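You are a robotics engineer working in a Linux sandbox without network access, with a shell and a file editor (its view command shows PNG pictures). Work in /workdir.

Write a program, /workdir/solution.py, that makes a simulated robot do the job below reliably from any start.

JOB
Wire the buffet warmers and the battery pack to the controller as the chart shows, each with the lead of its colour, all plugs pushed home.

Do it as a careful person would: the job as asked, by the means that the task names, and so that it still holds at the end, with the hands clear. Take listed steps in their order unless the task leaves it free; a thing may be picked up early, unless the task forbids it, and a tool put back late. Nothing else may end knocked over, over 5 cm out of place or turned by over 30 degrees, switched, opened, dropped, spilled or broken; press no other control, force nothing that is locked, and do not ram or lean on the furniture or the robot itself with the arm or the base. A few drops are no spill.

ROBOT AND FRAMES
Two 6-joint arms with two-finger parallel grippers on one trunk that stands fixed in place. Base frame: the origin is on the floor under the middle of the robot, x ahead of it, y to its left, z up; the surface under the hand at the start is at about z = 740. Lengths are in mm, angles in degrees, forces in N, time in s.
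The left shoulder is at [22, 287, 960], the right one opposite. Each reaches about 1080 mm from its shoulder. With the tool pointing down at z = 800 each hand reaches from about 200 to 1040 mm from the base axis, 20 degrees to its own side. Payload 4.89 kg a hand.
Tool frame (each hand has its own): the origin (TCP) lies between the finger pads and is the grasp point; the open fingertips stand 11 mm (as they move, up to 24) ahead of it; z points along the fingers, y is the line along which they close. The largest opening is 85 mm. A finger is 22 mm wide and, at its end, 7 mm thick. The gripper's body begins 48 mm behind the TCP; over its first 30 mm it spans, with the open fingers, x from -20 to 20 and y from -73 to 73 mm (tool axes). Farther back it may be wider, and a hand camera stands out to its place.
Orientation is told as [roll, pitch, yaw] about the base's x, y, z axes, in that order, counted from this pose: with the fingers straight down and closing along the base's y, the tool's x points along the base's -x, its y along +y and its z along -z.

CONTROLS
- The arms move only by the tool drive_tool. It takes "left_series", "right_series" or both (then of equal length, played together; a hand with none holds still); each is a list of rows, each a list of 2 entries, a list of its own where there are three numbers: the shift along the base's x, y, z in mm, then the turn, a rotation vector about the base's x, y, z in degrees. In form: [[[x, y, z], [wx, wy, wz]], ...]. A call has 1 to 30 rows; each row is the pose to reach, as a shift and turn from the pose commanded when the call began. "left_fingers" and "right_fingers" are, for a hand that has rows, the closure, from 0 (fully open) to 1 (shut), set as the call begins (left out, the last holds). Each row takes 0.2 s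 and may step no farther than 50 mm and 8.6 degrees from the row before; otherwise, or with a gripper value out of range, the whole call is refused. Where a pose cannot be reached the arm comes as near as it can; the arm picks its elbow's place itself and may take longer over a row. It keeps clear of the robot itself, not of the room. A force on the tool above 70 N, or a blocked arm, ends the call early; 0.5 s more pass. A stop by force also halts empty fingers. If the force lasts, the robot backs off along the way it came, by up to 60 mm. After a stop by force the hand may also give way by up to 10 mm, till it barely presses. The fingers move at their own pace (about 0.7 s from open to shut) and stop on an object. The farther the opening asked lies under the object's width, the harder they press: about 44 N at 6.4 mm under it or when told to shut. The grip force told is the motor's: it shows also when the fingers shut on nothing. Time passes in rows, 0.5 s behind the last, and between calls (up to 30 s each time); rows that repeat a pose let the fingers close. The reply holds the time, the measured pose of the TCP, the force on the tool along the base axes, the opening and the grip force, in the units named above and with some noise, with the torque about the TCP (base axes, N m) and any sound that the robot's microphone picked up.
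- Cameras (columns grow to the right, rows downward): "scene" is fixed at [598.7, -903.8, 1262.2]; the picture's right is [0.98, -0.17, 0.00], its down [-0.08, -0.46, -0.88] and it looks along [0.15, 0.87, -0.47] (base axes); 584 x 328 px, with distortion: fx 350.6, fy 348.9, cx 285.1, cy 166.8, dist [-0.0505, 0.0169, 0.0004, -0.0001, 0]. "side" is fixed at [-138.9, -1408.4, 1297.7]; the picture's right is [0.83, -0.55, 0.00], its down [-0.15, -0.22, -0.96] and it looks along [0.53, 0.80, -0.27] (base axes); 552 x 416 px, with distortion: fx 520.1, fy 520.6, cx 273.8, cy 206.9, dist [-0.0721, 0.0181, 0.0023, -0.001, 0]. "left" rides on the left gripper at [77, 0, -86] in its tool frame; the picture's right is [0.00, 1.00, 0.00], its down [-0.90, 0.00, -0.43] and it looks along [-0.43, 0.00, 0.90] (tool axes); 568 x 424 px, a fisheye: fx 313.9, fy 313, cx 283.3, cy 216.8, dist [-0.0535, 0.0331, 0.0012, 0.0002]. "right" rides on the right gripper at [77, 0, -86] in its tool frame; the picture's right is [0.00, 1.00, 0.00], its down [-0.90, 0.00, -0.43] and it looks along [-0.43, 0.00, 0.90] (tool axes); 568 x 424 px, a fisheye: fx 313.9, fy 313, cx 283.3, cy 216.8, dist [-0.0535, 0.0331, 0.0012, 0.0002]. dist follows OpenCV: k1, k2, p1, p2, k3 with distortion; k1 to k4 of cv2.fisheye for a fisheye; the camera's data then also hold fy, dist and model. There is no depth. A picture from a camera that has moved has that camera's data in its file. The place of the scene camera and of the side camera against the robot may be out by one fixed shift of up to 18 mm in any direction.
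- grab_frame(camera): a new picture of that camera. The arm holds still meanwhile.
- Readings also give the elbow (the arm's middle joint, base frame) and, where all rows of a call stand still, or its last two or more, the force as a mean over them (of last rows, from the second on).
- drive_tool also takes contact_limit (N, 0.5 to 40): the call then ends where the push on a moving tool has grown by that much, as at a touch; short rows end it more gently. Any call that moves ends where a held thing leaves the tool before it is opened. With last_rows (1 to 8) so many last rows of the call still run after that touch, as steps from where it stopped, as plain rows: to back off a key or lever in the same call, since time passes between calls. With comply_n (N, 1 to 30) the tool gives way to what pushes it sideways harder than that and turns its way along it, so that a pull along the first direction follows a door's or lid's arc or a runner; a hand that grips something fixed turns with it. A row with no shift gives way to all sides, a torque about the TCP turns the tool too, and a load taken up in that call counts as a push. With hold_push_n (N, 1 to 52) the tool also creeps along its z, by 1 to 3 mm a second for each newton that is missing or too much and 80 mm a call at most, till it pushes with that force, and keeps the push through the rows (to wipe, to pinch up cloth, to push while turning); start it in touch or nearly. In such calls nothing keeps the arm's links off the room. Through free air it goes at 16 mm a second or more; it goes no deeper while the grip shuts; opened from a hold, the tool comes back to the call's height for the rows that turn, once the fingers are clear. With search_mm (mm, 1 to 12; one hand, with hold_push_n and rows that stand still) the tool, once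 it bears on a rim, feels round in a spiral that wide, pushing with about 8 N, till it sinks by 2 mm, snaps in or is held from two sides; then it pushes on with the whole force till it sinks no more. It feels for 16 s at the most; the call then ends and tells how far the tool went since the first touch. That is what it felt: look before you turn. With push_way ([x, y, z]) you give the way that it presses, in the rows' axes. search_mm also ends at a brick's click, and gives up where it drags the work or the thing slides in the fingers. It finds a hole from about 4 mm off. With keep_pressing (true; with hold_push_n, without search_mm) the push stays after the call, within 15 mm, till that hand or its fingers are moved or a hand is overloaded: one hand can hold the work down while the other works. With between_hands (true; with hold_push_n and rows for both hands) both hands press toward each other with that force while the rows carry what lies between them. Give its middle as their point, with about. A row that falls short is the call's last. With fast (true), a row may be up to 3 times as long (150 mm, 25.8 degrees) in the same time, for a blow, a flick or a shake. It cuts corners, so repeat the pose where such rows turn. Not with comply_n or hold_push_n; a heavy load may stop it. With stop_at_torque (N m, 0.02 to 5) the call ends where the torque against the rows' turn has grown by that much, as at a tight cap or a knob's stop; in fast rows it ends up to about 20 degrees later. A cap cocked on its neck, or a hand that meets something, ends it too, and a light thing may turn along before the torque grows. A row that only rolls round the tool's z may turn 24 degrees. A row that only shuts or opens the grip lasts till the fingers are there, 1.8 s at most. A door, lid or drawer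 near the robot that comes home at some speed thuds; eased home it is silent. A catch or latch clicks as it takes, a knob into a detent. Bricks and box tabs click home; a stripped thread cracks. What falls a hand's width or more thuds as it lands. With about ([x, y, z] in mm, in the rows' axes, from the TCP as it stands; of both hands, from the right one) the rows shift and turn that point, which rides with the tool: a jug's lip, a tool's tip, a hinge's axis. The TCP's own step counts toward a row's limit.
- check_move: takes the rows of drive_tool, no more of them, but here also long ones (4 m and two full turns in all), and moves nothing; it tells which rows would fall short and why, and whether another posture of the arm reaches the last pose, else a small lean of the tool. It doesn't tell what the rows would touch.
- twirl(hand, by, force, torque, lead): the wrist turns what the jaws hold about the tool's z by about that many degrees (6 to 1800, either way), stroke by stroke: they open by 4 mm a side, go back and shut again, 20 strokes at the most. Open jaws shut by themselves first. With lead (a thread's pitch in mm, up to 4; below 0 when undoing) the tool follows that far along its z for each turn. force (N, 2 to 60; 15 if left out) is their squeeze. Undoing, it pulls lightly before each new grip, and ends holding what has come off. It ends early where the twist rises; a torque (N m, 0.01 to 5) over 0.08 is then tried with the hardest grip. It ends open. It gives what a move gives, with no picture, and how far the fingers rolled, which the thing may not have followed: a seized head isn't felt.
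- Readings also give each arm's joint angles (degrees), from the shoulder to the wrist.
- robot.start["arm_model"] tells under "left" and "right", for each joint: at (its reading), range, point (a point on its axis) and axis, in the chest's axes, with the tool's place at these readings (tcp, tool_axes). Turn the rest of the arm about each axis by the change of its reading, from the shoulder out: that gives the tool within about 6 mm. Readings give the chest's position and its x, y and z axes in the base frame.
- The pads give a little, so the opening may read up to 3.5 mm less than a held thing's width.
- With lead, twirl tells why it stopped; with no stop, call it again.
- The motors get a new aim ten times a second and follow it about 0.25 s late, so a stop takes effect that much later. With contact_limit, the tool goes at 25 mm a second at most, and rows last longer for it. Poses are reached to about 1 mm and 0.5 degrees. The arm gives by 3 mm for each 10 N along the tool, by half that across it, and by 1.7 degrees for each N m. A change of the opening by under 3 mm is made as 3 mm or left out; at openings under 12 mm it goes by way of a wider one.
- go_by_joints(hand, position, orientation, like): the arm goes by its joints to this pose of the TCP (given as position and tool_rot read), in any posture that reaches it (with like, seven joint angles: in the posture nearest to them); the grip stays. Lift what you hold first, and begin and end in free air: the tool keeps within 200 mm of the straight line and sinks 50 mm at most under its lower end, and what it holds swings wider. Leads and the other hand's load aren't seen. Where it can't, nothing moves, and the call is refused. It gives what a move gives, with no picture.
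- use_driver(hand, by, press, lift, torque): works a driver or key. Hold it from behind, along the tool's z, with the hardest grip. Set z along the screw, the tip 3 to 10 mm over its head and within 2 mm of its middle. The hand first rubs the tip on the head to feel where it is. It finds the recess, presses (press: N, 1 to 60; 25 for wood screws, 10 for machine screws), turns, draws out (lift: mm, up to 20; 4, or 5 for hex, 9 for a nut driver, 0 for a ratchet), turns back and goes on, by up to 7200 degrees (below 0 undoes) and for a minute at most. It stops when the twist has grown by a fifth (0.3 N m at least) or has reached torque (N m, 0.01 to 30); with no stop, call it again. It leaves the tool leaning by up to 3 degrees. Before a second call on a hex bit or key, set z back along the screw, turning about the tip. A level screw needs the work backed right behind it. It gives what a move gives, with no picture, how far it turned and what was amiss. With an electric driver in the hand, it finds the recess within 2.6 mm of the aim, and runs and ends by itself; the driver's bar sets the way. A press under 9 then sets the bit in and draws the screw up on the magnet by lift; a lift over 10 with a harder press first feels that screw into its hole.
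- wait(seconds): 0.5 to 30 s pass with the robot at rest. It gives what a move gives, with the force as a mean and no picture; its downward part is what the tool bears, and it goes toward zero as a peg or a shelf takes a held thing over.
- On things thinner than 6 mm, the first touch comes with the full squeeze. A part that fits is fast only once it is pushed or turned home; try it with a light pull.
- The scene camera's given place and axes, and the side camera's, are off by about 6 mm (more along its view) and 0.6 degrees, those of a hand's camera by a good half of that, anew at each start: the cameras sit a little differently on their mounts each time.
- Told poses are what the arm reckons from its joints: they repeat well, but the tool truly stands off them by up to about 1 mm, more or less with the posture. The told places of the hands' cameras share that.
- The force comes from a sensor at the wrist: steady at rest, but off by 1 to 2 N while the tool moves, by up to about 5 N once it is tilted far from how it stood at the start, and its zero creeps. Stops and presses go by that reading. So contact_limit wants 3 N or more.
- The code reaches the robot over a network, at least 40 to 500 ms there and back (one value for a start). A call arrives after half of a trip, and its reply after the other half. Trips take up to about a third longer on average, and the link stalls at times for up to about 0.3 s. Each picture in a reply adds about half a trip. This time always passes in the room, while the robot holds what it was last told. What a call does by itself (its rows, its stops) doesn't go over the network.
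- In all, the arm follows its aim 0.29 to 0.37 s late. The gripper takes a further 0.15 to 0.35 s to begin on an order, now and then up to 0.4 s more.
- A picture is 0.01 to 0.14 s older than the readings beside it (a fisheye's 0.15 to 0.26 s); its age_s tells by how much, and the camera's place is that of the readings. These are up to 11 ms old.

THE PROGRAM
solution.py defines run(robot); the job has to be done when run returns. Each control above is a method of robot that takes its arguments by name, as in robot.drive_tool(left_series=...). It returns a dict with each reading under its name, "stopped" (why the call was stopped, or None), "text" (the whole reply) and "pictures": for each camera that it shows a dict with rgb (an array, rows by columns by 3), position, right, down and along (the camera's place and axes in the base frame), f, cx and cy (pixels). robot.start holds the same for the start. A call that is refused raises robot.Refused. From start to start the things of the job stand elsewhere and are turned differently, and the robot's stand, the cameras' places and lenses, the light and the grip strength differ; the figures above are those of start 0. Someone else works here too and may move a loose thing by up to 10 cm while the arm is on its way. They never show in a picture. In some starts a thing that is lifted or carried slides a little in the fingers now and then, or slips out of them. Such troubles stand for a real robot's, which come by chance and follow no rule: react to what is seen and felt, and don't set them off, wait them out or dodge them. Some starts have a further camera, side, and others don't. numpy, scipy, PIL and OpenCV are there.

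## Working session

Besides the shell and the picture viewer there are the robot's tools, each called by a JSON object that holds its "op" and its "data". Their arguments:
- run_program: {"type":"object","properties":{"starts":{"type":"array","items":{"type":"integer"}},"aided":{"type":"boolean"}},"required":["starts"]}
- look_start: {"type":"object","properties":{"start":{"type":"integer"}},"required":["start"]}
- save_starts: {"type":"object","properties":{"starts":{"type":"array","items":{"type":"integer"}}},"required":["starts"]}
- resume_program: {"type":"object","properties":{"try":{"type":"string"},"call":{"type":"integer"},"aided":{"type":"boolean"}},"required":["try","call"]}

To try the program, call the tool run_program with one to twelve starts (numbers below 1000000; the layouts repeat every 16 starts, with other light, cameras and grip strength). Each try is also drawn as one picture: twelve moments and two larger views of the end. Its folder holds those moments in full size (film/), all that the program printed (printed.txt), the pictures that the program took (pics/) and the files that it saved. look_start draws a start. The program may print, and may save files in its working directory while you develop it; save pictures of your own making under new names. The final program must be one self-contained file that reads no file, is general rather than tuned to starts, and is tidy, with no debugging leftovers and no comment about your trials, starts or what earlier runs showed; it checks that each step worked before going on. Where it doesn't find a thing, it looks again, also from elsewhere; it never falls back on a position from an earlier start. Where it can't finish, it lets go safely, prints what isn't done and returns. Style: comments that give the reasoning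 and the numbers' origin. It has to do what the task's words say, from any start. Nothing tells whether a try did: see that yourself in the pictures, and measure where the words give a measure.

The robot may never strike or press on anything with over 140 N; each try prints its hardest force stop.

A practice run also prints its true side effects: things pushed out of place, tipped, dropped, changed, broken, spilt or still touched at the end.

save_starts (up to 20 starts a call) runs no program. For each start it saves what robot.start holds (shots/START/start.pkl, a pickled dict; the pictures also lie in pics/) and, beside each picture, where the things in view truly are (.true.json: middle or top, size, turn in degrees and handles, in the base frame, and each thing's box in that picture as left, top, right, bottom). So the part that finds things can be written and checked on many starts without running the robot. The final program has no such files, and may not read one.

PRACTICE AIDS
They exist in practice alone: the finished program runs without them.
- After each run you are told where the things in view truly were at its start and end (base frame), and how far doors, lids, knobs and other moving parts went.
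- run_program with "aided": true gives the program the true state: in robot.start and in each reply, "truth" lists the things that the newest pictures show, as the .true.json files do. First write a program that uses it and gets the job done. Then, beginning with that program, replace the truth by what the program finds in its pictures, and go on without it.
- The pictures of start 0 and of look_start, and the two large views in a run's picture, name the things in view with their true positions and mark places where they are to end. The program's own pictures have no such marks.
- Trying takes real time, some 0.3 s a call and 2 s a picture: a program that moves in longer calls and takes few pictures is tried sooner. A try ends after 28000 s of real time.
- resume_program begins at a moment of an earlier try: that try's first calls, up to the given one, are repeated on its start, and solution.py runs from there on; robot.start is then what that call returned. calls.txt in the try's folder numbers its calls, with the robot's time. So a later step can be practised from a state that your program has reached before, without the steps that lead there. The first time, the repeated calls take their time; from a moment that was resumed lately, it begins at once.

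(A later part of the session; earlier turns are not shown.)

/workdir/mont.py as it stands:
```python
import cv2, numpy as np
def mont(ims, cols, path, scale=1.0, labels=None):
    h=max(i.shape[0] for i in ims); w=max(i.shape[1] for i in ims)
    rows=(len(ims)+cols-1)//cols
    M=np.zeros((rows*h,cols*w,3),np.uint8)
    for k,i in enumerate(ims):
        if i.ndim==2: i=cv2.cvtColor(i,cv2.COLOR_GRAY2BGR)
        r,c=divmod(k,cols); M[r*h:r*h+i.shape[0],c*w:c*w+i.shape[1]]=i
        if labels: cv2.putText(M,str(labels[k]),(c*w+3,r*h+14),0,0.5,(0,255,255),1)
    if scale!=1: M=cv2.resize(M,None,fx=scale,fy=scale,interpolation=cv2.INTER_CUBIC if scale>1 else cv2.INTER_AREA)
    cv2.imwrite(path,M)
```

```bash
cd /workdir && cat p/80_wiring.py
```

```text
# ---------------------------------------------------------------- the job
# A lead that is dragged along the table sweeps others aside, and its springy cable can
# shove the far plug over the edge. So a lead is lifted clear by one plug and let down
# again on the way to the socket, which leaves its other plug on top, on a chosen spot.

HANG = 60.0                 # a lead hangs down this far behind the jaws that hold its plug
BEND = 115.0                # a plugged lead reaches the table this far before its socket
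CLEAR = 80.0                # the hand goes this much higher than a lead is long, so that it passes over wired ones
PUSH, FIRM_PUSH = 26.0, 38.0    # N: twice what such a plug takes, and about what the jaws can pass on
ROUNDS_ALLOWED = 4          # for each lead


class Wiring(Workplace):
    def __init__(self, robot):
        super().__init__(robot)
        self.rounds, self.setbacks, self.failed_grips = Counter(), Counter(), []
        self.least_width = 0.0          # of what the jaws are meant to hold
        self.mishaps = (Setback, robot.Refused, ValueError, LookupError)     # the last two: a picture shows too little

    # ------------------------------------------------------------ planning

    def usable(self, grips):
        """The grips that fit between the boxes, once for each hand that reaches them."""
        found = []
        for grip in grips:
            room = self.room(grip.pose, grip.opening)
            if room > 3:
                tried = sum(np.exp(-np.linalg.norm((grip.pose - pose)[:3]) / 15) for pose in self.failed_grips)
                cost = grip.cost + 4.0 * tried + max(8.0 - room, 0.0) / 3
                found += [grip._replace(hand=hand, cost=cost) for hand in HANDS if self.reaches(hand, grip.pose)]
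        return found

    def plan(self, colour, survey, plugs, ends):
        """The best grip, its socket, whether it is fit to plug with, and where the other plug is to land."""
        sockets = self.sockets_of(colour, False)
        grips = [grip for plug in plugs for grip in self.usable(plug_grips(survey, plug))]
        if min((grip.cost for grip in grips), default=np.inf) > 5:
            seats = [socket.point(SEATED) for socket in self.sockets_of(colour, True)]
            grips += [grip for end in ends for grip in self.usable(cable_grips(survey, colour, end, seats))]
        options = []
        for hand, socket in itertools.product({grip.hand for grip in grips}, sockets):
            cost, landing = self.landing(hand, socket) if len(sockets) == 2 else (0.0, None)
            cost -= SIDE[hand] * socket.point()[1] / 1000
            leans = [lean for lean in PLUGGING_LEANS if self.serves(hand, socket, lean)]
            for grip in grips:
                direct = not grip.run and grip.lean in leans
                if grip.hand == hand and np.isfinite(cost):
                    options.append((grip.cost + cost + 5.0 * (not direct), grip, socket, direct, landing))
        if not options:
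            raise Setback("the lead can't be reached where it lies")
        return min(options, key=lambda option: option[0])[1:]

    def spots(self):
        """Points of the table that are safely inside its edges."""
        return corners(self.edge + np.arange(70, TABLE_DEPTH - 50, 15),
                       np.arange(self.boxes[-1].front[1] + 10, self.boxes[0].front[1] + 50, 15),
                       (self.table + PLUG_HALF_WIDTH,))

    def crowding(self, plug, scatter):
        """What it costs that other leads or the edge are near a plug laid there, to within `scatter` along it."""
        clutter = np.vstack([self.whole.cloud(colour) for colour in COLOURS if colour != plug.colour])
        reach = PLUG_HALF_LENGTH + scatter
        flat = np.c_[clutter[:, :2], np.full(len(clutter), plug.centre[2])]
        gaps = plug.distance(flat, reach, reach) - 2 * clutter[:, 3]
        inside = plug.centre[0] - self.edge     # a plug comes to lie up to 50 mm from its spot
        return (35.0 - gaps.min(initial=35.0)) / 10 + abs(inside - TABLE_DEPTH / 2) / 50 + max(115.0 - inside, 0.0) / 10

    def takeable(self, plug, sockets):
        """Whether a plug lying there can be taken straight to one of the sockets."""
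        pose = grip_pose(plug.centre, plug.heading, PLUGGING_LEANS[0], self.table)
        return self.room(pose, 26.0) > 25 and any(
            self.rig.arms[hand].spare(pose) > 40 and self.serves(hand, socket, PLUGGING_LEANS[-1])
            for hand in HANDS for socket in sockets)

    def slack(self, grip, pose):
        """The lead's spare length with the hand there, if its other plug is in. It leaves a plug straight for 65 mm."""
        return min((LEAD_LENGTHS[s.colour] - grip.run - 130 - np.linalg.norm(pose[:3] - s.point(SEATED + 65))
                    for s in self.sockets_of(grip.plug.colour, True)), default=np.inf)

    def hoisted(self, hand, foot, height):
        """The pose from which a lead hangs down over `foot`, or None. The arm gets higher with the hand tilted."""
        arm, top = self.rig.arms[hand], np.r_[foot[:2], self.table + height]
        heading = 0.8 * heading_of(top - arm.base)
        poses = (pose_for(top + HANG * np.cos(np.radians(tilt - 15)) * way(heading), heading, tilt)
                 for tilt in (30.0, 45.0, 60.0, 75.0))
        return next((pose for pose in poses if arm.spare(pose) > 5), None)

    def landing(self, hand, socket):
        """Where to let the far plug down on the way to this socket, with its cost."""
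        other = next(s for s in self.sockets_of(socket.colour, False) if s is not socket)
        length, bend, options = LEAD_LENGTHS[socket.colour], socket.point(BEND), []
        for point in self.spots():
            # The cable is to lie nearly straight, toward the other socket so that it won't cross itself.
            slack = length - np.linalg.norm((point - bend)[:2])
            if 165 < slack < 0.64 * length:
                plug = Plug(socket.colour, point, heading_of(point - bend))
                crossed = (point - bend)[1] * (other.point() - socket.point())[1] < 0
                options.append((self.crowding(plug, 25.0) + abs(slack - 195) / 100 + 4.0 * crossed, plug))
        return next(((cost, plug) for cost, plug in sorted(options, key=lambda option: option[0])
                     if self.hoisted(hand, plug.at((PIN_TIP + 10, 0, 0)), length + CLEAR) is not None
                     and self.takeable(plug, [other])),
                    (np.inf, None))

    # ------------------------------------------------------------ handling

    def clear_of_edge(self, pose):
        """Lower than the table's top, the hand must keep back to get up or down past it."""
        return pose if pose[2] > self.table + 20 else np.r_[min(pose[0] - 30, self.edge - 60), pose[1:]]

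    def pick(self, survey, grip):
        """Take hold. Returns the grip as it came to be."""
        rig, hand, pose, plug = self.rig, grip.hand, grip.pose, grip.plug
        self.travel(hand, self.clear_of_edge(shifted(pose, UP * 45)), opening=grip.opening)
        if not grip.run:
            sight = Sight(rig.look(hand), self.boxes, self.table)
            outline = sight.outline(plug)
            if len(outline) > 10 and np.median(abs(sight.misses(plug, outline, 0.0))) > 3:
                raise Setback("the plug no longer lies where it was seen")
            plug, _ = Survey(survey.sights + [sight], self.table).fit(plug)
            note('refit', np.r_[plug.centre, plug.heading, plug.pitch, plug.roll])
            if plug.centre[2] < self.table + PLUG_HALF_WIDTH + 2 and abs(plug.pitch) < 4:
                plug = Plug(plug.colour, np.r_[plug.centre[:2], self.table + PLUG_HALF_WIDTH], plug.heading)
            pose = pose + np.r_[(plug.centre - grip.plug.centre)[:2], 0.0,
                                wrapped(plug.heading - grip.plug.heading), 0.0]
        if not rig.move(hand, pose, step=4.0, settle=1, contact_limit=SNAG):
            rig.move(hand, shifted(rig.pose(hand), UP * 1.2), settle=1)
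        if rig.place(hand)[2] > pose[2] + 7:
            raise Setback("the fingers met something on their way down")
        # A plug held by its edges is nearly as wide as one with a cable beside it.
        # So that width passes only where no cable is near, or the plug was seen to lie on an edge.
        alone = fouling(pose, grip.opening, clutter_round(survey, plug, SLEEVE_END + 8, PIN_TIP, 8.5)) < -3
        width = rig.grip(hand, 0.0)
        is_plug = 12.0 < width < 20.5 and (width < 16.0 or alone or (width > 18.9 and abs(plug.roll) > 15))
        if not (1.0 < width < 7.5 if grip.run else is_plug):
            self.let_go(hand, grip.opening)
            raise Setback(f"the jaws closed on {width:.1f} mm")
        self.least_width = 0.7 if grip.run else 11.5
        return grip._replace(pose=rig.pose(hand), plug=plug)

    def carry(self, hand, pose, step=20.0, settle=0, **options):
        """Move with something in the jaws, and check that it arrives there."""
        rig, arm, origin = self.rig, self.rig.arms[hand], self.rig.place(hand)
        tightest = min(np.linspace(arm.unwound(rig.pose(hand)), arm.unwound(pose), 10)[1:-1], key=arm.spare)
        if -100 < arm.spare(tightest) < -6:     # the straight way leads out of reach: bend it toward the shoulder
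            inward = (20 - 1.5 * arm.spare(tightest)) * unit((arm.base - tightest[:3]) * (1, 1, 0))
            rig.move(hand, shifted(tightest, inward), step=step, settle=0, **options)
        # A plug that flicks past another lead stops the move too, and so does the sensor's drift in a
        # steep tilt. A true snag leaves a pull, or stops the hand again at the same place.
        stops = []
        while not rig.move(hand, pose, step=step, settle=settle, **options):
            here = rig.pose(hand)
            if np.linalg.norm((here - pose)[:3]) < 12 or rig.opening(hand) < self.least_width:
                break
            pulled = np.linalg.norm(rig.force(hand)) > 4.8 and abs(here[4]) < 40
            if pulled or len(stops) > 2 or any(np.linalg.norm(here[:3] - stop) < 20 for stop in stops):
                raise Setback("the hand was held up on its way")
            stops.append(here[:3])
            back = origin - here[:3]
            rig.move(hand, shifted(here, min(np.linalg.norm(back), 25.0) * unit(back)), step=10.0, settle=1)
        if rig.opening(hand) < self.least_width:
            raise Setback("the lead slipped from the jaws")

    def let_go(self, hand, opening=26.0):
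        self.rig.grip(hand, opening)
        self.rig.move(hand, shifted(self.rig.pose(hand), -35 * self.rig.axes(hand)[:, 2]), step=12.0, settle=0)
        self.rise(hand)

    def pull(self, colour):
        """The force at which carrying stops. A lead that keeps catching may have to draw another along."""
        return SNAG + min(self.setbacks[colour], 3)

    def lift(self, survey, grip):
        """Out from under what crosses the plug's tail and slowly up, leaving slack to a plug that is in already."""
        hand, colour, pose = grip.hand, grip.plug.colour, self.clear_of_edge(shifted(grip.pose, UP * 8))
        self.carry(hand, pose, step=4.0)
        if not grip.run and (draw := way_out(survey, grip.plug)[0]) > 5:
            aheads = (shifted(pose, far * way(grip.plug.heading)) for far in np.arange(draw, 0, -15))
            pose = next((p for p in aheads
                         if self.room(p, 14.0) > 15 and self.reaches(hand, p) and self.slack(grip, p) > 0), pose)
            self.carry(hand, pose, contact_limit=self.pull(colour))
        goal = np.r_[pose[:2], max(self.table + TRAVEL_HEIGHT, pose[2] + 40), pose[3:]]
        for socket in self.sockets_of(colour, True):
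            goal[:2] += unit((socket.point(BEND) - goal[:3])[:2]) * np.clip(-self.slack(grip, goal), 0, 60)
        self.carry(hand, goal, contact_limit=self.pull(colour))

    def drape(self, grip, socket, landing):
        """Lift the whole lead, and let it down from the landing spot toward the socket."""
        hand, height = grip.hand, LEAD_LENGTHS[socket.colour] - grip.run + CLEAR
        foot = landing.at((PIN_TIP + 10, 0, 0))
        poses = [self.hoisted(hand, point, height)
                 for point in np.linspace((self.edge + 150, grip.pose[1]), foot[:2], 8)]
        self.carry(hand, next(pose for pose in poses if pose is not None),
                   step=30.0, contact_limit=self.pull(socket.colour))
        self.carry(hand, poses[-1], step=40.0, eased=True)
        self.carry(hand, shifted(poses[-1], -UP * 35), settle=2)
        # The hand is under way when the pin touches down, so the plug tips over with its cable toward the socket.
        before = socket.point(65.0) + (0.0, 32 * np.sign(foot[1] - socket.point()[1]), TRAVEL_HEIGHT - SOCKET_HEIGHT)
        self.carry(hand, pose_for(before, socket.box.heading, PLUGGING_LEANS[0]))
        self.places[socket.colour] = [landing.centre]

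    def lay_down(self, grip, anchor):
        """Lay the held plug where it can be taken properly, its cable toward `anchor` so that it won't spring round."""
        hand, plug, here = grip.hand, grip.plug, self.rig.pose(grip.hand)
        carried, turned = (plug.centre - grip.pose[:3]) @ tool_axes(grip.pose), grip.pose[3] - plug.heading
        options = []
        for point, heading in itertools.product(self.spots(), range(-120, 121, 30)):
            distance = np.linalg.norm((point - grip.run * way(heading) - here[:3])[:2])
            if distance < 300:
                spot = Plug(plug.colour, point, heading)
                options.append((self.crowding(spot, 0.0) + distance / 150
                                + abs(wrapped(heading + turned - here[3])) / 180
                                + (wrapped(heading - heading_of(point - anchor)) / 50) ** 2
                                + max(200.0 - np.linalg.norm(point - anchor), 0.0) / 40
                                + 3.0 * (np.linalg.norm(point - plug.centre) < 40), spot))
        for _, spot in sorted(options, key=lambda option: option[0]):
            pose = pose_for(spot.centre + UP * (5.0 if grip.run else 1.0), spot.heading + turned, grip.lean, carried)
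            # A plug that dangles must touch down first, and is drawn straight as the hand sinks.
            above = shifted(pose, max(grip.run - 50, 0.0) * way(spot.heading) + UP * max(grip.run, TRAVEL_HEIGHT - 25))
            if (self.takeable(spot, self.sockets_of(plug.colour, False)) and self.room(pose, 30.0) > 20
                    and self.reaches(hand, pose) and self.rig.arms[hand].spare(above) > 0 and pose[0] > self.edge + 40
                    and min(self.slack(grip, pose), self.slack(grip, above)) > 0):
                note('lay', np.r_[spot.centre, spot.heading])
                self.carry(hand, above, contact_limit=self.pull(plug.colour))
                self.carry(hand, shifted(pose, UP * 15), contact_limit=BUMP)
                self.rig.move(hand, pose, step=4.0, settle=1, contact_limit=SNAG)
                self.places[plug.colour] = [spot.centre]
                return
        raise Setback("there is no clear spot to lay the plug on")

    def put_back(self, grip):
        """After a mishap: bring down what is still in the jaws, so that it doesn't fall."""
        rig, hand = self.rig, grip.hand
        if rig.opening(hand) > 0.5:
            rig.move(hand, np.r_[grip.pose[:2], min(rig.place(hand)[2], self.table + TRAVEL_HEIGHT), grip.pose[3:]],
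                     step=20.0, settle=0)
            rig.move(hand, shifted(grip.pose, UP * 6), step=10.0, settle=0, contact_limit=SNAG)

    # ------------------------------------------------------------ plugging in

    def find_socket(self, hand, socket, lean, carried):
        """Look at the socket past the held plug, first from the side that its cable trails to."""
        other = next(s for s in self.sockets if s.colour == socket.colour and s is not socket)
        side = np.sign((other.point() - socket.point())[1])
        box, level, views = socket.box, self.table + SOCKET_HEIGHT, []
        close, wide = [(55, 32, 85), (55, -32, 85)], [(160, -50, 130), (160, 50, 130)]
        for before, aside, height in close + wide + close:
            heading = box.heading
            point = socket.point(before) + side * aside * way(heading + 90) + height * UP
            self.carry(hand, pose_for(point, heading, lean, carried), settle=3)
            views.append(self.rig.look(hand))
            rings = [views[-1].on_level(pixel, level)
                     for likeness, pixel, _ in rings_in(views[-1], level, box.front, 130.0, heading)
                     if likeness > 0.65]
            if before < 100 and self.match_rings(box, rings, views[-1:], 20.0):
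                ring = min(rings, key=lambda r: np.linalg.norm(r - socket.point()))
                if np.linalg.norm(ring - socket.point()) < 4:
                    socket.put(ring, box.heading)
                    return
            if len(views) == 4:         # the box is not where it stood
                self.match_rings(box, [ring for ring, _ in empty_sockets(views, self.table)], views, 130.0)
        raise Setback("the socket doesn't show")

    def push(self, hand, inward, force, travel):
        """Straight ahead till the plug snaps in or won't go on."""
        rig, latched = self.rig, self.rig.latched
        for length in np.diff(np.r_[0.0, np.arange(20.0, travel - 4, 10.0), travel]):
            spare = force + rig.force(hand) @ inward
            if (rig.latched > latched or spare < 3
                    or not rig.nudge(hand, length * inward, rows=int(length / 2), contact_limit=min(spare, force))):
                break
        if rig.latched > latched and not rig.reading["stopped"] and -rig.force(hand) @ inward < 15:
            rig.nudge(hand, 3.0 * inward, rows=2)       # the snap comes 1.5 mm before the plug bottoms
        note('PUSH', rig.latched > latched, rig.force(hand))
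        self.ease(hand)

    def ease(self, hand):
        """Take most of the load off the arm, which gives by 0.3 mm for each newton, so that it won't spring on."""
        self.rig.nudge(hand, 0.25 * self.rig.force(hand) * (1, 1, 0))

    def wedged(self, hand, inward):
        """A light pull: the socket grips a pin that is more than half way in."""
        self.rig.nudge(hand, -3.5 * inward, settle=3)
        gripped = self.rig.force(hand) @ inward > 4.5
        self.ease(hand)
        return gripped

    def rock(self, hand, inward, tip, turn):
        """Lean on the plug with some 20 N and swing it about its pin, so that it passes through straight."""
        shares = [(0.5, 0.0)] + [(1.0, share) for share in (0.0, 0.2, 0.4, 0.6, 0.8, 1.0, 0.5, 0.0, 0.0, 0.0)]
        rows = [[(7.0 * load * inward).tolist(), (share * turn).tolist()] for load, share in shares]
        self.rig.drive(about=(self.rig.axes(hand) @ tip - 4.0 * inward).tolist(), **{hand + "_series": rows})
        note('ROCK', turn, self.rig.latched, self.rig.force(hand))
        self.ease(hand)

    def work_home(self, hand, socket, tip, latched):
        """Get the held plug home from just before its hole; `latched` is the count of snaps to beat.

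        Pulling a wedged plug out would drag the box along. It is rocked instead, and if
        that fails, let go for a moment so that the socket sets it nearly straight.
        """
        rig, heading = self.rig, socket.box.heading
        inward, across = way(heading), way(heading - 90)
        for force, turns in ((PUSH, (-7 * across, 7 * across, 9 * UP, -9 * UP)), (FIRM_PUSH, ())):
            # A box is hardly harder to slide than a plug to push in; if it does, the rail behind it holds it.
            travel = max(self.edge + TABLE_DEPTH - rig.place(hand)[0], 0.0) + 30.0
            self.push(hand, inward, force, 4.0 if rig.latched > latched else travel)
            socket.filled = rig.latched > latched or self.wedged(hand, inward)
            for turn in turns:
                if socket.filled and rig.latched <= latched:
                    self.rock(hand, inward, tip, turn)
            socket.home = rig.latched > latched
            if socket.home or not socket.filled or not turns:
                break
            rig.grip(hand, 22.0)
            rig.nudge(hand, -1.5 * inward)
            if rig.grip(hand, 0.0) < 10:
                socket.filled = False
                raise Setback("the plug fell out of the socket")
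        depth = rig.place(hand) + rig.axes(hand) @ tip - socket.point()
        note('PUSHED', socket, socket.filled, socket.home, depth @ frame(heading) - (PIN_TIP - SEATED, 0, 0), rig.force(hand))
        socket.put(socket.point(PIN_TIP - SEATED) + depth
                   if socket.filled else socket.point(-max(depth @ inward, 0.0)), heading)

    def plug_in(self, grip, socket):
        """Returns whether the socket holds the plug; if not, it is drawn back and still in the jaws.

        The hole catches a pin that is 2 mm off, and the plug goes home only within 4 degrees. The jaws
        leave its height and pitch in doubt, so later tries feel for the hole and vary the pitch.
        """
        rig, hand = self.rig, grip.hand
        lean = grip.pose[4] - grip.plug.pitch
        carried, tip = (grip.plug.at([(0, 0, 0), (PIN_TIP, 0, 0)]) - grip.pose[:3]) @ tool_axes(grip.pose) * (1, 0, 1)
        for pitch in (0.0, 4.0, -6.0):
            self.find_socket(hand, socket, lean, carried)
            heading, inward, latched = socket.box.heading, way(socket.box.heading), rig.latched
            self.carry(hand, pose_for(socket.point(20.0) + 20 * UP, heading, lean + pitch, tip), contact_limit=BUMP)
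            self.carry(hand, pose_for(socket.point(5.0), heading, lean + pitch, tip), step=8.0, settle=1)
            if pitch:
                rig.nudge(hand, settle=4, hold_push_n=10.0, push_way=inward.tolist(), search_mm=7.0)
            self.work_home(hand, socket, tip, latched)
            if socket.filled:
                return True
            self.carry(hand, shifted(rig.pose(hand), -25 * inward), step=5.0)
        self.carry(hand, shifted(rig.pose(hand), 85 * UP - 20 * inward))
        return False

    def press_again(self, socket, gaping=False):
        """Find the plug in its socket afresh, as the box may have slid and turned, and push it home."""
        rig, views = self.rig, self.look_at(socket.point(SEATED))
        plugs = self.survey(views).plugs(socket.colour)
        seated = [plug for plug in plugs if self.seat_of(plug) is socket]
        for plug in seated[:1]:
            heading = (plug.heading + 90) % 180 - 90        # with its pin hidden, a plug may seem to face either way
            socket.put(plug.centre + SEATED * way(heading), heading)
            # A loose plug stands askew by a few degrees, so the box's front tells the way better.
            socket.put(socket.point(), np.clip(face_heading(views, socket.box), heading - 6, heading + 6))
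            note('SEATED', socket, np.r_[plug.centre, plug.heading, plug.pitch], socket.box.heading)
        hands, heading = sorted(HANDS, key=lambda hand: -SIDE[hand] * socket.point()[1]), socket.box.heading
        hand, lean = max(itertools.product(hands, PLUGGING_LEANS),
                         key=lambda choice: self.serves(choice[0], socket, choice[1]))
        self.travel(hand, pose_for(socket.point(SEATED + 4), heading, lean, (0, 0, FINGER_TIP - 3)), opening=30.0)
        try:
            if rig.grip(hand, 0.0) < 10:
                if not seated and (gaping or any(not self.seat_of(plug) for plug in plugs)):
                    socket.filled = socket.home = False
            elif socket.home:
                self.push(hand, way(heading), PUSH - 6, 12.0)
            else:
                self.work_home(hand, socket, (socket.point(SEATED - PIN_TIP) - rig.place(hand)) @ rig.axes(hand),
                               rig.latched)
                socket.filled = True        # the next look tells whether it stayed
            note('PRESSED', socket, rig.opening(hand), rig.latched)
        finally:
            self.let_go(hand)

    def secure(self, socket, gaping=False):
        """Go on with a plug that is in but has not been heard to snap."""
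        for _ in range(3):
            if socket.filled and not socket.home and self.unheard() > 0:
                self.press_again(socket, gaping)

    def advance(self, colour):
        """Plug in one end of the lead, or lay it so that this can be done."""
        survey, plugs, ends = self.find_lead(colour, (0.0, -40.0, 40.0)[self.setbacks[colour] % 3])
        grip, socket, direct, landing = self.plan(colour, survey, plugs, ends)
        note('PLAN', socket, grip.hand, grip.cost, grip.pose, grip.opening, grip.lean, grip.run, direct, landing and np.r_[landing.centre[:2], landing.heading])
        self.failed_grips.append(grip.pose)
        grip = self.pick(survey, grip)
        try:
            self.lift(survey, grip)
            if landing:
                self.drape(grip, socket, landing)
            if not (direct and self.plug_in(grip, socket)):
                self.lay_down(grip, landing.centre if landing else self.sockets_of(colour, True)[0].point(BEND))
        except self.mishaps:
            self.places[colour] = []
            self.put_back(grip)
            raise
        finally:
            self.let_go(grip.hand)
        self.failed_grips.pop()
        if direct and not socket.filled:
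            raise Setback("the plug did not go in")
        self.secure(socket)

    # ------------------------------------------------------------ the whole

    @contextlib.contextmanager
    def attempt(self, colour):
        """A mishap ends one step, not the job."""
        try:
            yield
        except self.mishaps as setback:
            print(f"{colour} lead: {setback}")
            note('SETBACK', colour, setback if isinstance(setback, Setback) else _tb.format_exc())
            self.setbacks[colour] += 1

    def wire(self, colour):
        """Keep at one lead for a round. If that doesn't do, it may go better once others are out of the way."""
        self.rounds[colour] += 1
        patience = self.setbacks[colour] + 4
        for _ in range(9):
            if self.sockets_of(colour, False) and self.setbacks[colour] < patience:
                with self.attempt(colour):
                    self.advance(colour)

    def unheard(self):
        """How many of the plugs that are in have not been heard to snap, or have popped since."""
        return sum(socket.filled for socket in self.sockets) - self.rig.latched

    def inspect(self):
        """A socket that shows its hole may have lost its plug. A plug that has only popped is found by pressing."""
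        middle = (self.boxes[0].front[1] + self.boxes[-1].front[1]) / 2
        views = self.look_with_both([(90, y, 190, 0, 32) for y in (140, 290, 440)], (self.edge, middle, self.table))
        gaping = [min(self.sockets, key=lambda s: np.linalg.norm(s.point() - ring))
                  for ring, _ in empty_sockets(views["left"] + views["right"], self.table)]
        for socket in sorted(self.sockets, key=lambda s: (s not in gaping, s.home)):
            if socket in gaping: note('EMPTY', socket)  # note
            with self.attempt(socket.colour):
                if socket.home and (socket in gaping or sum(s.home for s in self.sockets) > self.rig.latched):
                    self.press_again(socket, socket in gaping)
                self.secure(socket, socket in gaping)

    def hindrance(self, first, second):
        """The harm in wiring one lead before another.

        It takes up what lies on it, arches over what lies before its sockets, and on its
        way between them may sweep off a lead that already lies over the edge.
        """
        cloud, places = self.whole.cloud(second), self.places.get(second, [])
        harm = 8.0 * (self.whole.lies_on(second, first) > 0.6)
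        befores = np.arange(20, 200, 10)
        for socket in self.sockets_of(first, False):
            arch = cKDTree([socket.point(before)[:2] for before in befores])
            gaps, nearest = arch.query(cloud[:, :2])
            harm += (220 - befores[nearest][gaps < 20].min(initial=220)) / 70      # near the socket it gives the least
            harm += 0.5 * sum(arch.query(place[:2])[0] < FREE_TAIL for place in places)
        low, high = sorted(socket.point()[1] for socket in self.sockets if socket.colour == first)
        if any(low - 80 < place[1] < high + 80 for place in places) and len(cloud):
            harm += max(self.edge + 55 - cloud[:, 0].mean(), 0.0) / 4
        return harm

    def next_lead(self):
        """Of the leads least tried, the first in the order that does the least harm."""
        todo = [c for c in COLOURS if self.sockets_of(c, False) and self.rounds[c] < ROUNDS_ALLOWED]
        todo = [c for c in todo if self.rounds[c] == min(self.rounds[d] for d in todo)]
        harm = {pair: self.hindrance(*pair) for pair in itertools.permutations(todo, 2)}
        order = min(itertools.permutations(todo),
                    key=lambda order: sum(harm[pair] for pair in itertools.combinations(order, 2)))
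        return order[0] if order else None

    def work(self):
        self.take_stock()
        while colour := self.next_lead():
            self.wire(colour)
            if not self.next_lead():
                self.inspect()
            if self.next_lead():
                self.look_over_table()


def run(robot):
    job = Wiring(robot)
    try:
        job.work()
    except job.mishaps as setback:
        print(f"The job is not finished: {setback}.")
    for hand in HANDS:
        job.park(hand)
    note('END', job.rig.latched, [str(s) for s in job.sockets if not s.filled])
    for socket in job.sockets:
        if not socket.filled:
            print(f"Not done: the {socket}.")
    if job.unheard() > 0:
        print(f"Not sure: {job.unheard()} of the plugs were not heard to snap home.")
```

```bash
cd /workdir && cat p/70_*.py; cat dev.py show.py; head -c 1500 runs/030_start148/calls.txt; ls runs/030_start148/pics | head -20
```

```text
# ---------------------------------------------------------------- the workplace

TABLE = 740.0               # as the task tells; the sockets' height then refines it
TABLE_DEPTH = 270.0         # from its near edge to the front of a box that stands against the rail
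TRAVEL_HEIGHT = 150.0       # of the TCP over the table: a held plug passes 25 mm over the tallest box
SEATED = 16.0               # from a box's front to the middle of a plug that is home
SNAG, BUMP = 7.0, 12.0      # N that end a move: a lead weighs under 1, and the reading is off by up to 5

# Poses for the left hand; the right one mirrors them. The first looks take in the table's
# length, with the large turns that the calibration of the camera's mount needs.
FIRST_LOOKS = ((690, 340, 930, 0, 35), (690, 140, 930, 0, 35), (760, 190, 930, -70, 10), (780, 150, 1000, 0, 0),
               (640, 300, 1000, 0, 0), (760, 260, 930, 70, 10), (700, 440, 930, 0, 30))
REST = (480, 520, 1000, 0, 0)


def mirrored(pose, hand):
    return np.array(pose, float) * (1, SIDE[hand], 1, SIDE[hand], 1)


class Setback(Exception):
    """A step did not work; the message says what was seen or felt."""


class Socket:
    def __init__(self, colour, box, offset=0.0):
        self.colour, self.box, self.offset = colour, box, offset
        self.filled = self.home = False         # it holds its plug; that was heard to snap

    def __str__(self):
        return f"{self.colour} plug in the {self.box.kind}"

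    def point(self, before=0.0):
        return self.box.socket(self.offset) - before * way(self.box.heading)

    def plug(self):
        return Plug(self.colour, self.point(SEATED), self.box.heading)

    def put(self, point, heading):
        """The socket was found here: its box has moved with it."""
        self.box.slid += np.linalg.norm((point - self.point())[:2])
        self.box.heading = heading
        self.box.front[:2] += (point - self.point())[:2]


class Workplace:
    """What stands and lies on the table, and how the hands get about over it and look at it."""

    def __init__(self, robot):
        self.rig, self.table, self.edge = Rig(robot), TABLE, 0.0
        self.boxes, self.sockets = [], []
        self.whole = None               # the latest survey of the whole table
        self.places = {}                # where each colour's free plugs were last seen or laid

    def sockets_of(self, colour, filled):
        return [socket for socket in self.sockets if socket.colour == colour and socket.filled == filled]

    # ------------------------------------------------------------ getting about

    def rise(self, hand):
        pose = self.rig.pose(hand)
        if pose[2] < self.table + TRAVEL_HEIGHT - 8:
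            self.rig.move(hand, shifted(pose, UP * (self.table + TRAVEL_HEIGHT - pose[2])), step=30.0, settle=0)

    def park(self, hand):
        if np.linalg.norm(self.rig.place(hand) - mirrored(REST, hand)[:3]) > 20:
            self.rise(hand)
            self.rig.move(hand, mirrored(REST, hand), settle=0)

    def travel(self, hand, goal, **options):
        """Up, across and down with an empty hand, the other one out of the way."""
        level = self.table + TRAVEL_HEIGHT
        self.park(HANDS[1 - HANDS.index(hand)])
        self.rise(hand)
        if goal[2] < level - 5:
            self.rig.move(hand, shifted(goal, UP * (level - goal[2])), settle=0, **options)
            options.update(step=20.0, contact_limit=BUMP)
        self.rig.move(hand, goal, **options)

    def reaches(self, hand, pose):
        arm = self.rig.arms[hand]
        return min(arm.spare(pose), arm.spare(shifted(pose, UP * 120))) > 0

    def room(self, pose, opening):
        """The hand's distance from the boxes and from the plugs that stick out of them."""
        points = hand_shape(opening) @ tool_axes(pose).T + pose[:3]
        gaps = [box.distance(points).min() for box in self.boxes]
        points[:, 2] = np.maximum(points[:, 2], self.table + SOCKET_HEIGHT)     # it comes down past them
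        return min(gaps + [s.plug().distance(points).min() - PLUG_HALF_WIDTH for s in self.sockets if s.filled])

    def serves(self, hand, socket, lean):
        """Whether the hand can push a plug home there, also if the box slides back to the rail."""
        before = min(socket.point()[0] - self.edge - TABLE_DEPTH, 0.0)
        return self.reaches(hand, pose_for(socket.point(before), socket.box.heading, lean, (0, 0, FINGER_TIP - 2)))

    # ------------------------------------------------------------ looking

    def survey(self, views, earlier=None):
        return Survey((earlier.sights if earlier else []) + [Sight(view, self.boxes, self.table) for view in views],
                      self.table)

    def look_with_both(self, poses, shift=(0.0, 0.0, 0.0)):
        views = {hand: [] for hand in HANDS}
        for hand in HANDS:
            self.rise(hand)
        for pose in poses:
            self.rig.move_both({hand: shifted(mirrored(pose, hand), shift) for hand in HANDS}, opening=FULL_OPENING)
            for hand in HANDS:
                views[hand].append(self.rig.look(hand))
        return views

    def look_at(self, point, turn=0.0):
        """Three pictures of a place, from the corners of a triangle over it."""
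        hand = min(HANDS, key=lambda h: np.linalg.norm(point - self.rig.arms[h].base)
                   + 0.15 * np.linalg.norm(point - self.rig.place(h)))
        arm, views = self.rig.arms[hand], []
        heading, height = heading_of(point - arm.base) / 2 + turn, TRAVEL_HEIGHT - CAMERA_PLACE[2]
        for back, aside in ((175.0, 0.0), (50.0, 85.0), (50.0, -85.0)):
            for farther in np.arange(back, back + 300, 10):
                eye = np.r_[point[:2], min(point[2], self.table) + height]
                eye += aside * way(heading + 90) - farther * way(heading)
                tilt = max(0.0, np.degrees(np.arctan2(farther, height)) - 16.0)
                pose = pose_for(eye, heading, tilt, CAMERA_PLACE)
                if arm.spare(pose) > 0:
                    break
            self.travel(hand, pose, opening=FULL_OPENING)
            views.append(self.rig.look(hand))
        return views

    def look_over_table(self):
        """Survey the strip between the table's edge and the boxes."""
        middle = (self.boxes[0].front[1] + self.boxes[-1].front[1]) / 2
        views = self.look_with_both(((70, 440, 225, 0, 0), (150, 290, 225, 0, 0), (70, 140, 225, 0, 0)),
                                    (self.edge, middle, self.table))
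        return self.note_leads(views["left"] + views["right"])

    def note_leads(self, views):
        self.whole = self.survey(views)
        self.places = {colour: [plug.centre for plug in self.free_plugs(self.whole, colour)]
                       for colour in COLOURS if self.sockets_of(colour, False)}
        note('seen', {c: np.round(p).astype(int).tolist() for c, p in self.places.items()})
        return self.whole

    def seat_of(self, plug):
        """The socket that this plug sits in, or None. Its box may have been moved since it was last seen."""
        level = abs(plug.centre[2] - self.table - SOCKET_HEIGHT) < 7 and abs(plug.pitch) < 20
        gaps = {socket: np.linalg.norm(plug.centre - socket.point(SEATED))
                for socket in self.sockets_of(plug.colour, True)}
        return min((socket for socket, gap in gaps.items()
                    if gap < 22 or (gap < 110 and level and abs(wrapped(plug.heading - socket.box.heading)) < 35)),
                   key=gaps.get, default=None)

    def free_plugs(self, survey, colour):
        return [plug for plug in survey.plugs(colour) if not self.seat_of(plug)]

    def find_appliances(self):
        """Calibrate the hand cameras and find the six boxes; returns the pictures that did it."""
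        told = {hand: [] for hand in HANDS}
        for shift in ((0, 0, 0), (-40, 70, 10), (30, -70, 20), (-100, 0, 30)):
            views = []
            for hand, more in self.look_with_both(FIRST_LOOKS, shift).items():
                told[hand] += more
            mounts = {hand: find_mount(told[hand]) for hand in HANDS}
            note('mount left', *mounts['left'], 'mount right', *mounts['right'])
            for hand, (mount, _) in mounts.items():
                views += [view.corrected(mount) for view in told[hand]]
            self.boxes = find_boxes(views, self.table)
            note('boxes', *[(b.kind, np.round(b.front, 1).tolist(), round(float(b.heading), 1)) for b in self.boxes])
            if (Counter(box.kind for box in self.boxes) == {"warmer": 4, "controller": 1, "battery": 1}
                    and max(error for _, error in mounts.values()) < 1.0):
                self.rig.mounts = {hand: mount for hand, (mount, _) in mounts.items()}
                return views
        raise Setback("the controller, four warmers and the battery pack were not all found")

    def take_stock(self):
        views = self.find_appliances()
        self.table = float(np.median([box.front[2] for box in self.boxes])) - SOCKET_HEIGHT
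        self.edge = max(box.front[0] for box in self.boxes) - TABLE_DEPTH
        for box in self.boxes:
            box.front[2] = self.table + SOCKET_HEIGHT
        controller = next(box for box in self.boxes if box.kind == "controller")
        others = [box for box in self.boxes if box is not controller]
        names, chart_views = [name_on(box, views) for box in others], []
        for aside, height, tilt in ((0, 320, 58), (-90, 340, 54), (90, 340, 54), (40, 390, 45), (-40, 300, 62)):
            point = np.array([self.edge + TABLE_DEPTH - 50, controller.front[1] + aside, self.table + height])
            hand = "left" if point[1] > -40 else "right"
            self.travel(hand, pose_for(point, 0.0, tilt))
            chart_views.append(self.rig.look(hand))
            chart = read_chart(chart_views, controller, names, self.table)
            if chart:
                break
        else:
            raise Setback("the chart could not be read")
        for colour, (port, k) in chart.items():
            self.sockets += [Socket(colour, controller, (2 - port) * PORT_PITCH), Socket(colour, others[k])]
        self.note_leads([view for view in views if view.tool[2, 2] < -0.85])

    def find_lead(self, colour, turn):
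        """A fresh survey of the lead, its free plugs and, failing those, the end of what shows of its cable."""
        places, looked, survey = self.places.get(colour, [])[:1], [], None
        for attempt in range(5):
            if attempt == 1 and not places:
                survey = Survey(self.look_over_table().sights + (survey.sights if survey else []), self.table)
                places, looked = self.likely_places(survey, colour), []
            place = next((p for p in places if all(np.linalg.norm((p - q)[:2]) > 60 for q in looked)), None)
            if place is not None:
                looked.append(place)
                survey = self.survey(self.look_at(place, turn + 30.0 * (attempt % 2)), survey)
                plugs = self.free_plugs(survey, colour)
                note('find', colour, place, *[np.r_[p.centre, p.heading, p.pitch, p.roll, p.agreement * 100] for p in plugs])
                near = [plug for plug in plugs if np.linalg.norm((plug.centre - place)[:2]) < 100]
                if near:
                    self.places[colour] = [plug.centre for plug in plugs]
                    return survey, near, [plug.centre for plug in near]
                places = self.likely_places(survey, colour) if attempt else [plug.centre for plug in plugs]
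        self.places[colour] = []
        if not self.likely_places(survey, colour):
            raise Setback("the lead is nowhere to be seen")
        end = self.likely_places(survey, colour)[-1]
        if end[0] < self.edge + 25:         # the rest hangs over the edge
            sights = self.survey(self.look_at(np.array([self.edge - 70, end[1], self.table - 100]), turn / 2)).sights
            hanging = Survey(sights, self.table, self.edge).cloud(colour)
            survey.clouds[colour] = np.vstack([survey.cloud(colour), hanging[hanging[:, 2] < self.table]])
            note('hanging', self.likely_places(survey, colour)[-1])
        return survey, [], self.likely_places(survey, colour)[-1:]

    def likely_places(self, survey, colour):
        """The lead's free plugs, its thickest spot away from the sockets, and last its far end."""
        cloud, seats = survey.cloud(colour), [s.point(SEATED) for s in self.sockets_of(colour, True)]
        loose = cloud[np.all([np.linalg.norm(cloud[:, :3] - seat, axis=1) > 40 for seat in seats + [np.zeros(3)]], 0)]
        if not len(loose):
            return []
        runs = survey.runs(colour, min(loose[:, :3], key=lambda p: np.linalg.norm(p - (seats + [loose[0, :3]])[0])))
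        return ([plug.centre for plug in self.free_plugs(survey, colour)] + [p[:3] for p in loose[:1] if p[3] > 4]
                + [cloud[np.argmax(np.where(np.isfinite(runs), runs, 0)), :3]])

    def match_rings(self, box, rings, views, slack):
        """Move the box, by `slack` mm at most, so that its empty sockets fall on the rings. Returns whether any do."""
        own = [s for s in self.sockets if s.box is box and not s.filled]
        rings = [ring for ring in rings if min(self.sockets, key=lambda s: np.linalg.norm(s.point() - ring)).box is box]
        trials = []
        for ring, socket, turn in itertools.product(rings, own, np.arange(-30.0, 30.1, 0.5) if len(own) > 1 else [0.0]):
            shift = np.linalg.norm(ring - socket.point())
            if shift < slack:
                expected = [ring + (s.offset - socket.offset) * way(box.heading + turn + 90) for s in own]
                misses = np.minimum(cKDTree(rings).query(expected)[0], 6.0)
                trials.append((misses.sum() + shift / 30 + abs(turn) / 30, ring, socket,
                               box.heading + turn, (misses < 3).sum()))
        if trials:
            _, ring, socket, heading, matched = min(trials, key=lambda trial: trial[0])
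            note('ring', ring - socket.point(), box.heading, heading, matched, len(own))
            socket.put(ring, heading)
            if box.slid > 8 and matched < 2:        # a box turns by at most a degree for each mm that it slides
                socket.put(ring, np.clip(face_heading(views, box), heading - box.slid, heading + box.slid))
                note('face', box.heading)
            box.slid = 0.0
        return bool(trials)
import glob,pickle,cv2,numpy as np,os,sys,time
from mont import mont
np.set_printoptions(suppress=True,precision=1,linewidth=200)
def note(*a): pass
for _f in sorted(glob.glob('/workdir/p/[0-9]*.py')): exec(compile(open(_f).read(),_f,'exec'))
def load(run):
    """all hand views of a run, calibrated; each has .hand .truth .call .k"""
    d=f'/workdir/runs/{run}'
    calls=pickle.load(open(d+'/calls.pkl','rb'))
    fs=[f for f in sorted(glob.glob(d+'/pics/*.png'),key=lambda f:int(f.split('/')[-1].split('_')[0])) if '/000_' not in f]
    class R: start=calls[0][2]; Refused=KeyError
    rig=Rig(R); V=[]
    for ci,(name,kw,L) in enumerate(calls):
        if name=='grab_frame':
            h=kw['camera']; p=dict(L['pictures'][h]); p['rgb']=cv2.imread(fs[len(V)])[...,::-1]
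            if h not in HANDS: V.append(None); continue
            v=rig.view(h,p); v.hand=h; v.truth=L.get('truth'); v.call=ci; v.k=len(V); V.append(v)
        elif 'left_position' in L: rig.reading=L
    cf=f'/workdir/v/mount_{run.split("start")[1]}.pkl'
    if os.path.exists(cf): M=pickle.load(open(cf,'rb'))
    else:
        M={h:find_mount([v for v in V[:14] if v.hand==h]) for h in HANDS}; pickle.dump(M,open(cf,'wb')); print(run,M)
    V=[v and v.corrected(M[v.hand][0]) for v in V]
    rig.mounts={h:M[h][0] for h in HANDS}
    return V,calls,rig
def up(im): return cv2.rotate(np.ascontiguousarray(im[...,::-1]),cv2.ROTATE_180)
SURV=[f'008_start{s}' for s in (2,5,6,9,13,14,19,28)]
PAL=np.array([(255,0,0),(255,255,0),(0,255,0),(0,80,255),(255,255,255),(90,0,90),(0,0,0)],np.uint8)
def labim(v,lab): 
    im=(v.rgb*0.35).astype(np.uint8); im[lab>=0]=PAL[lab[lab>=0]]; im[lab==-2]//=2; return im
def true_boxes(start):
    T={}
    for d in glob.glob('/workdir/runs/00[3489]_start*'):
        if int(d.split('start')[1])%16!=start%16: continue
        Ls=[c[2] for c in pickle.load(open(d+'/calls.pkl','rb'))] if os.path.exists(d+'/calls.pkl') else pickle.load(open(d+'/log.pkl','rb'))
        for L in Ls:
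            for t in L.get('truth',[]):
                if 'plug' not in t['name'] and 'lead' not in t['name']: T.setdefault(t['name'],(np.array(t['centre'])[:2]-60*way(t['yaw']+90)[:2],t['yaw']+90))
    return T
LOC=['010_start13']+[f'011_start{s}' for s in (2,5,14,19,22,24,27,31)]
def boxes_of(run,V):
    cf=f'/workdir/v/boxes_{run}.pkl'
    if os.path.exists(cf): return [Box(*b) for b in pickle.load(open(cf,'rb'))]
    B=find_boxes([v for v in V if v.opening>60],740); pickle.dump([(b.kind,b.front,b.heading) for b in B],open(cf,'wb')); return B
def draw_plug(im,v,p,S=1,col=(255,0,255)):
    h=cv2.convexHull(np.float32(v.project(p.at(PLUG_BODY))))
    cv2.polylines(im,[np.int32(((h+.5)*S-.5)*16)],True,col,1,cv2.LINE_AA,4)
    a,b=(v.project(p.at([(16,0,0),(26,0,0)]))+.5)*S-.5
    cv2.line(im,tuple(np.int32(a*16)),tuple(np.int32(b*16)),col,1,cv2.LINE_AA,4)
def crop(v,P,plugs,half=40,out=220,sight=None,col=None):
    c=np.round(v.project(P)).astype(int); r=int(half*v.scale(P)); S=6
    im=cv2.resize(np.ascontiguousarray(v.rgb[...,::-1]),None,fx=S,fy=S,interpolation=cv2.INTER_CUBIC)
    if sight is not None:
        m=cv2.resize(sight.inset(col),None,fx=S,fy=S,interpolation=cv2.INTER_LINEAR)>0
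        cv2.drawContours(im,cv2.findContours(np.uint8(m),cv2.RETR_LIST,cv2.CHAIN_APPROX_NONE)[0],-1,(255,255,0),2)
    for p in plugs:
        h=cv2.convexHull(np.float32(v.project(p.at(PLUG_BODY)))); cv2.polylines(im,[np.int32((h+.5)*S-.5)],True,(255,0,255),2)
        a,b=np.int32((v.project(p.at([(16,0,0),(26,0,0)]))+.5)*S-.5); cv2.line(im,tuple(a),tuple(b),(255,0,255),2)
    im=cv2.copyMakeBorder(im,*(r*S+600,)*4,cv2.BORDER_CONSTANT); c=np.clip(c,-90,(650,510))
    return cv2.rotate(cv2.resize(im[c[1]*S+600:(c[1]+2*r)*S+600,c[0]*S+600:(c[0]+2*r)*S+600],(out,out),interpolation=cv2.INTER_AREA),cv2.ROTATE_180)

def _body():
    g=unit(np.random.RandomState(0).randn(150,3)); return (PLUG_CORE[:,None]+EDGE_RADIUS*g).reshape(-1,3)
PLUG_BODY=_body()
import re
def load2(run):
    """runs of the full program: mounts from the log"""
    d=f'/workdir/runs/{run}'; L=open(d+'/log.txt').read()
    M={h:(np.array(eval(m)),0) for h,m in re.findall(r'mount (\w+) (\[.*?\])',L)}
    cf=f'/workdir/v/mount_{run.split("start")[1]}.pkl'
    if M: pickle.dump(M,open(cf,'wb'))
    return load(run)
def ortho(views,z=743,x0=540,x1=1060,cell=1.0):
    X,Y=np.meshgrid(np.arange(x1,x0,-cell),np.arange(720,-720,-cell),indexing='ij'); P=np.dstack([X,Y,0*X+z]); best=np.zeros(X.shape); im=np.zeros(X.shape+(3,),np.uint8)
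    for v in views:
        px=v.project(P); q=v.scale(P)**2*(v.place[2]-z)*(read_pixels(np.uint8(swell(v.hand_mask(),3)),px,1.0)==0); m=q>best; best[m]=q[m]
        im[m]=np.dstack([read_pixels(c,px[m]) for c in cv2.split(v.rgb)])[0][:,::-1]
    return im
def job_of(calls,B,filled=()):
    class R: start=calls[0][2]; Refused=KeyError
    J=Wiring(R); J.boxes=B; J.edge=max(b.front[0] for b in B)-TABLE_DEPTH
    for port, (colour, k) in enumerate((("blue", 1), ("red", 0), ("yellow", 4), ("green", 3), ("white", 5))):
        J.sockets += [Socket(colour, B[2], (2 - port) * PORT_PITCH), Socket(colour, B[k])]
    return J
def log_boxes(run):
    T=open(f'/workdir/runs/{run}/log.txt').read(); line=[l for l in T.splitlines() if '] boxes' in l][-1]
    return [Box(*eval(b)) for b in re.findall(r"\('.*?\)",line)]
FULL=sorted(os.path.basename(d) for d in glob.glob('/workdir/runs/0*') if os.path.basename(d)[:3] in ('015','019','022'))
import sys,glob,cv2
from mont import mont
run=sys.argv[1]; fs=[f for f in sorted(glob.glob(f'runs/{run}/pics/*.png'),key=lambda f:int(f.split('/')[-1].split('_')[0])) if '/000_' not in f]
idx=eval(sys.argv[2]); sc=float(sys.argv[3]) if len(sys.argv)>3 else 0.75; cols=int(sys.argv[4]) if len(sys.argv)>4 else 4
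idx=[i for i in idx if i<len(fs)]; print(len(fs))
ims=[cv2.rotate(cv2.imread(fs[i]),cv2.ROTATE_180) if 'left' in fs[i] or 'right' in fs[i] else cv2.imread(fs[i]) for i in idx]
mont(ims,cols,'v/a.png',sc,idx)
1 2.9 s drive_tool
2 3.2 s grab_frame
3 3.7 s grab_frame
4 6.7 s drive_tool
5 7.0 s grab_frame
6 7.5 s grab_frame
7 11.4 s drive_tool
8 11.7 s grab_frame
9 12.2 s grab_frame
10 16.2 s drive_tool
11 16.6 s grab_frame
12 17.1 s grab_frame
13 20.1 s drive_tool
14 20.4 s grab_frame
15 21.0 s grab_frame
16 25.0 s drive_tool
17 25.3 s grab_frame
18 25.8 s grab_frame
19 29.7 s drive_tool
20 30.1 s grab_frame
21 30.6 s grab_frame
22 45.7 s drive_tool
23 49.7 s drive_tool
24 50.1 s grab_frame
25 58.8 s drive_tool
26 62.4 s drive_tool
27 62.7 s grab_frame
28 65.3 s drive_tool
29 65.6 s grab_frame
30 68.4 s drive_tool
31 68.7 s grab_frame
32 73.4 s drive_tool
33 78.1 s drive_tool
34 78.4 s grab_frame
35 82.3 s drive_tool
36 85.0 s drive_tool
37 86.4 s drive_tool
38 92.0 s drive_tool
39 115.1 s drive_tool
40 118.1 s drive_tool
41 119.9 s drive_tool
42 124.3 s drive_tool
43 128.7 s drive_tool
44 130.5 s drive_tool
45 130.8 s grab_frame
46 135.0 s drive_tool
47 136.9 s drive_tool
48 140.3 s drive_tool
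49 142.7 s drive_tool
50 144.6 s drive_tool
51 146.1 s drive_tool
52 148.7 s drive_tool
53 150.4 s drive_tool
54 151.8 s drive_tool
55 155.4 s drive_tool
56 155.7 s grab_frame
57 158.3 s drive_tool
58 158.6 s grab_frame
59 161.3 s drive_tool
60 161.7 s grab_frame
61 165.7 s drive_tool
62 170.3 s drive_tool
63 170.6 s grab_frame
64 174.5 s drive_tool
65 177.1 s drive_tool
66 178.4 s drive_tool
67 183.8 s drive_tool
68 188.4 s drive_tool
69 188.8 s grab_frame
70 193.1 s drive_tool
71 195.0 s dr000_left.json
000_left.png
000_right.json
000_right.png
000_scene.json
000_scene.png
000_side.json
000_side.png
002_left.json
002_left.png
003_right.json
003_right.png
006_left.json
006_left.png
007_right.json
007_right.png
009_left.json
009_left.png
011_right.json
011_right.png
```

```bash
cd /workdir && python show.py 030_start148 "list(range(14,54))" 0.42 8; cat runs/030_start148/pics/002_left.json
```

```text
620
{"position": [576.0, 339.6, 957.4], "right": [0.002, 1.0, 0.0004], "down": [0.4934, -0.0013, 0.8698], "along": [0.8698, -0.0016, -0.4934], "f": 313.9, "cx": 283.3, "cy": 216.8, "fy": 313.0, "dist": [-0.0535, 0.0331, 0.0012, 0.0002], "model": "fisheye", "age_s": 0.214}
```

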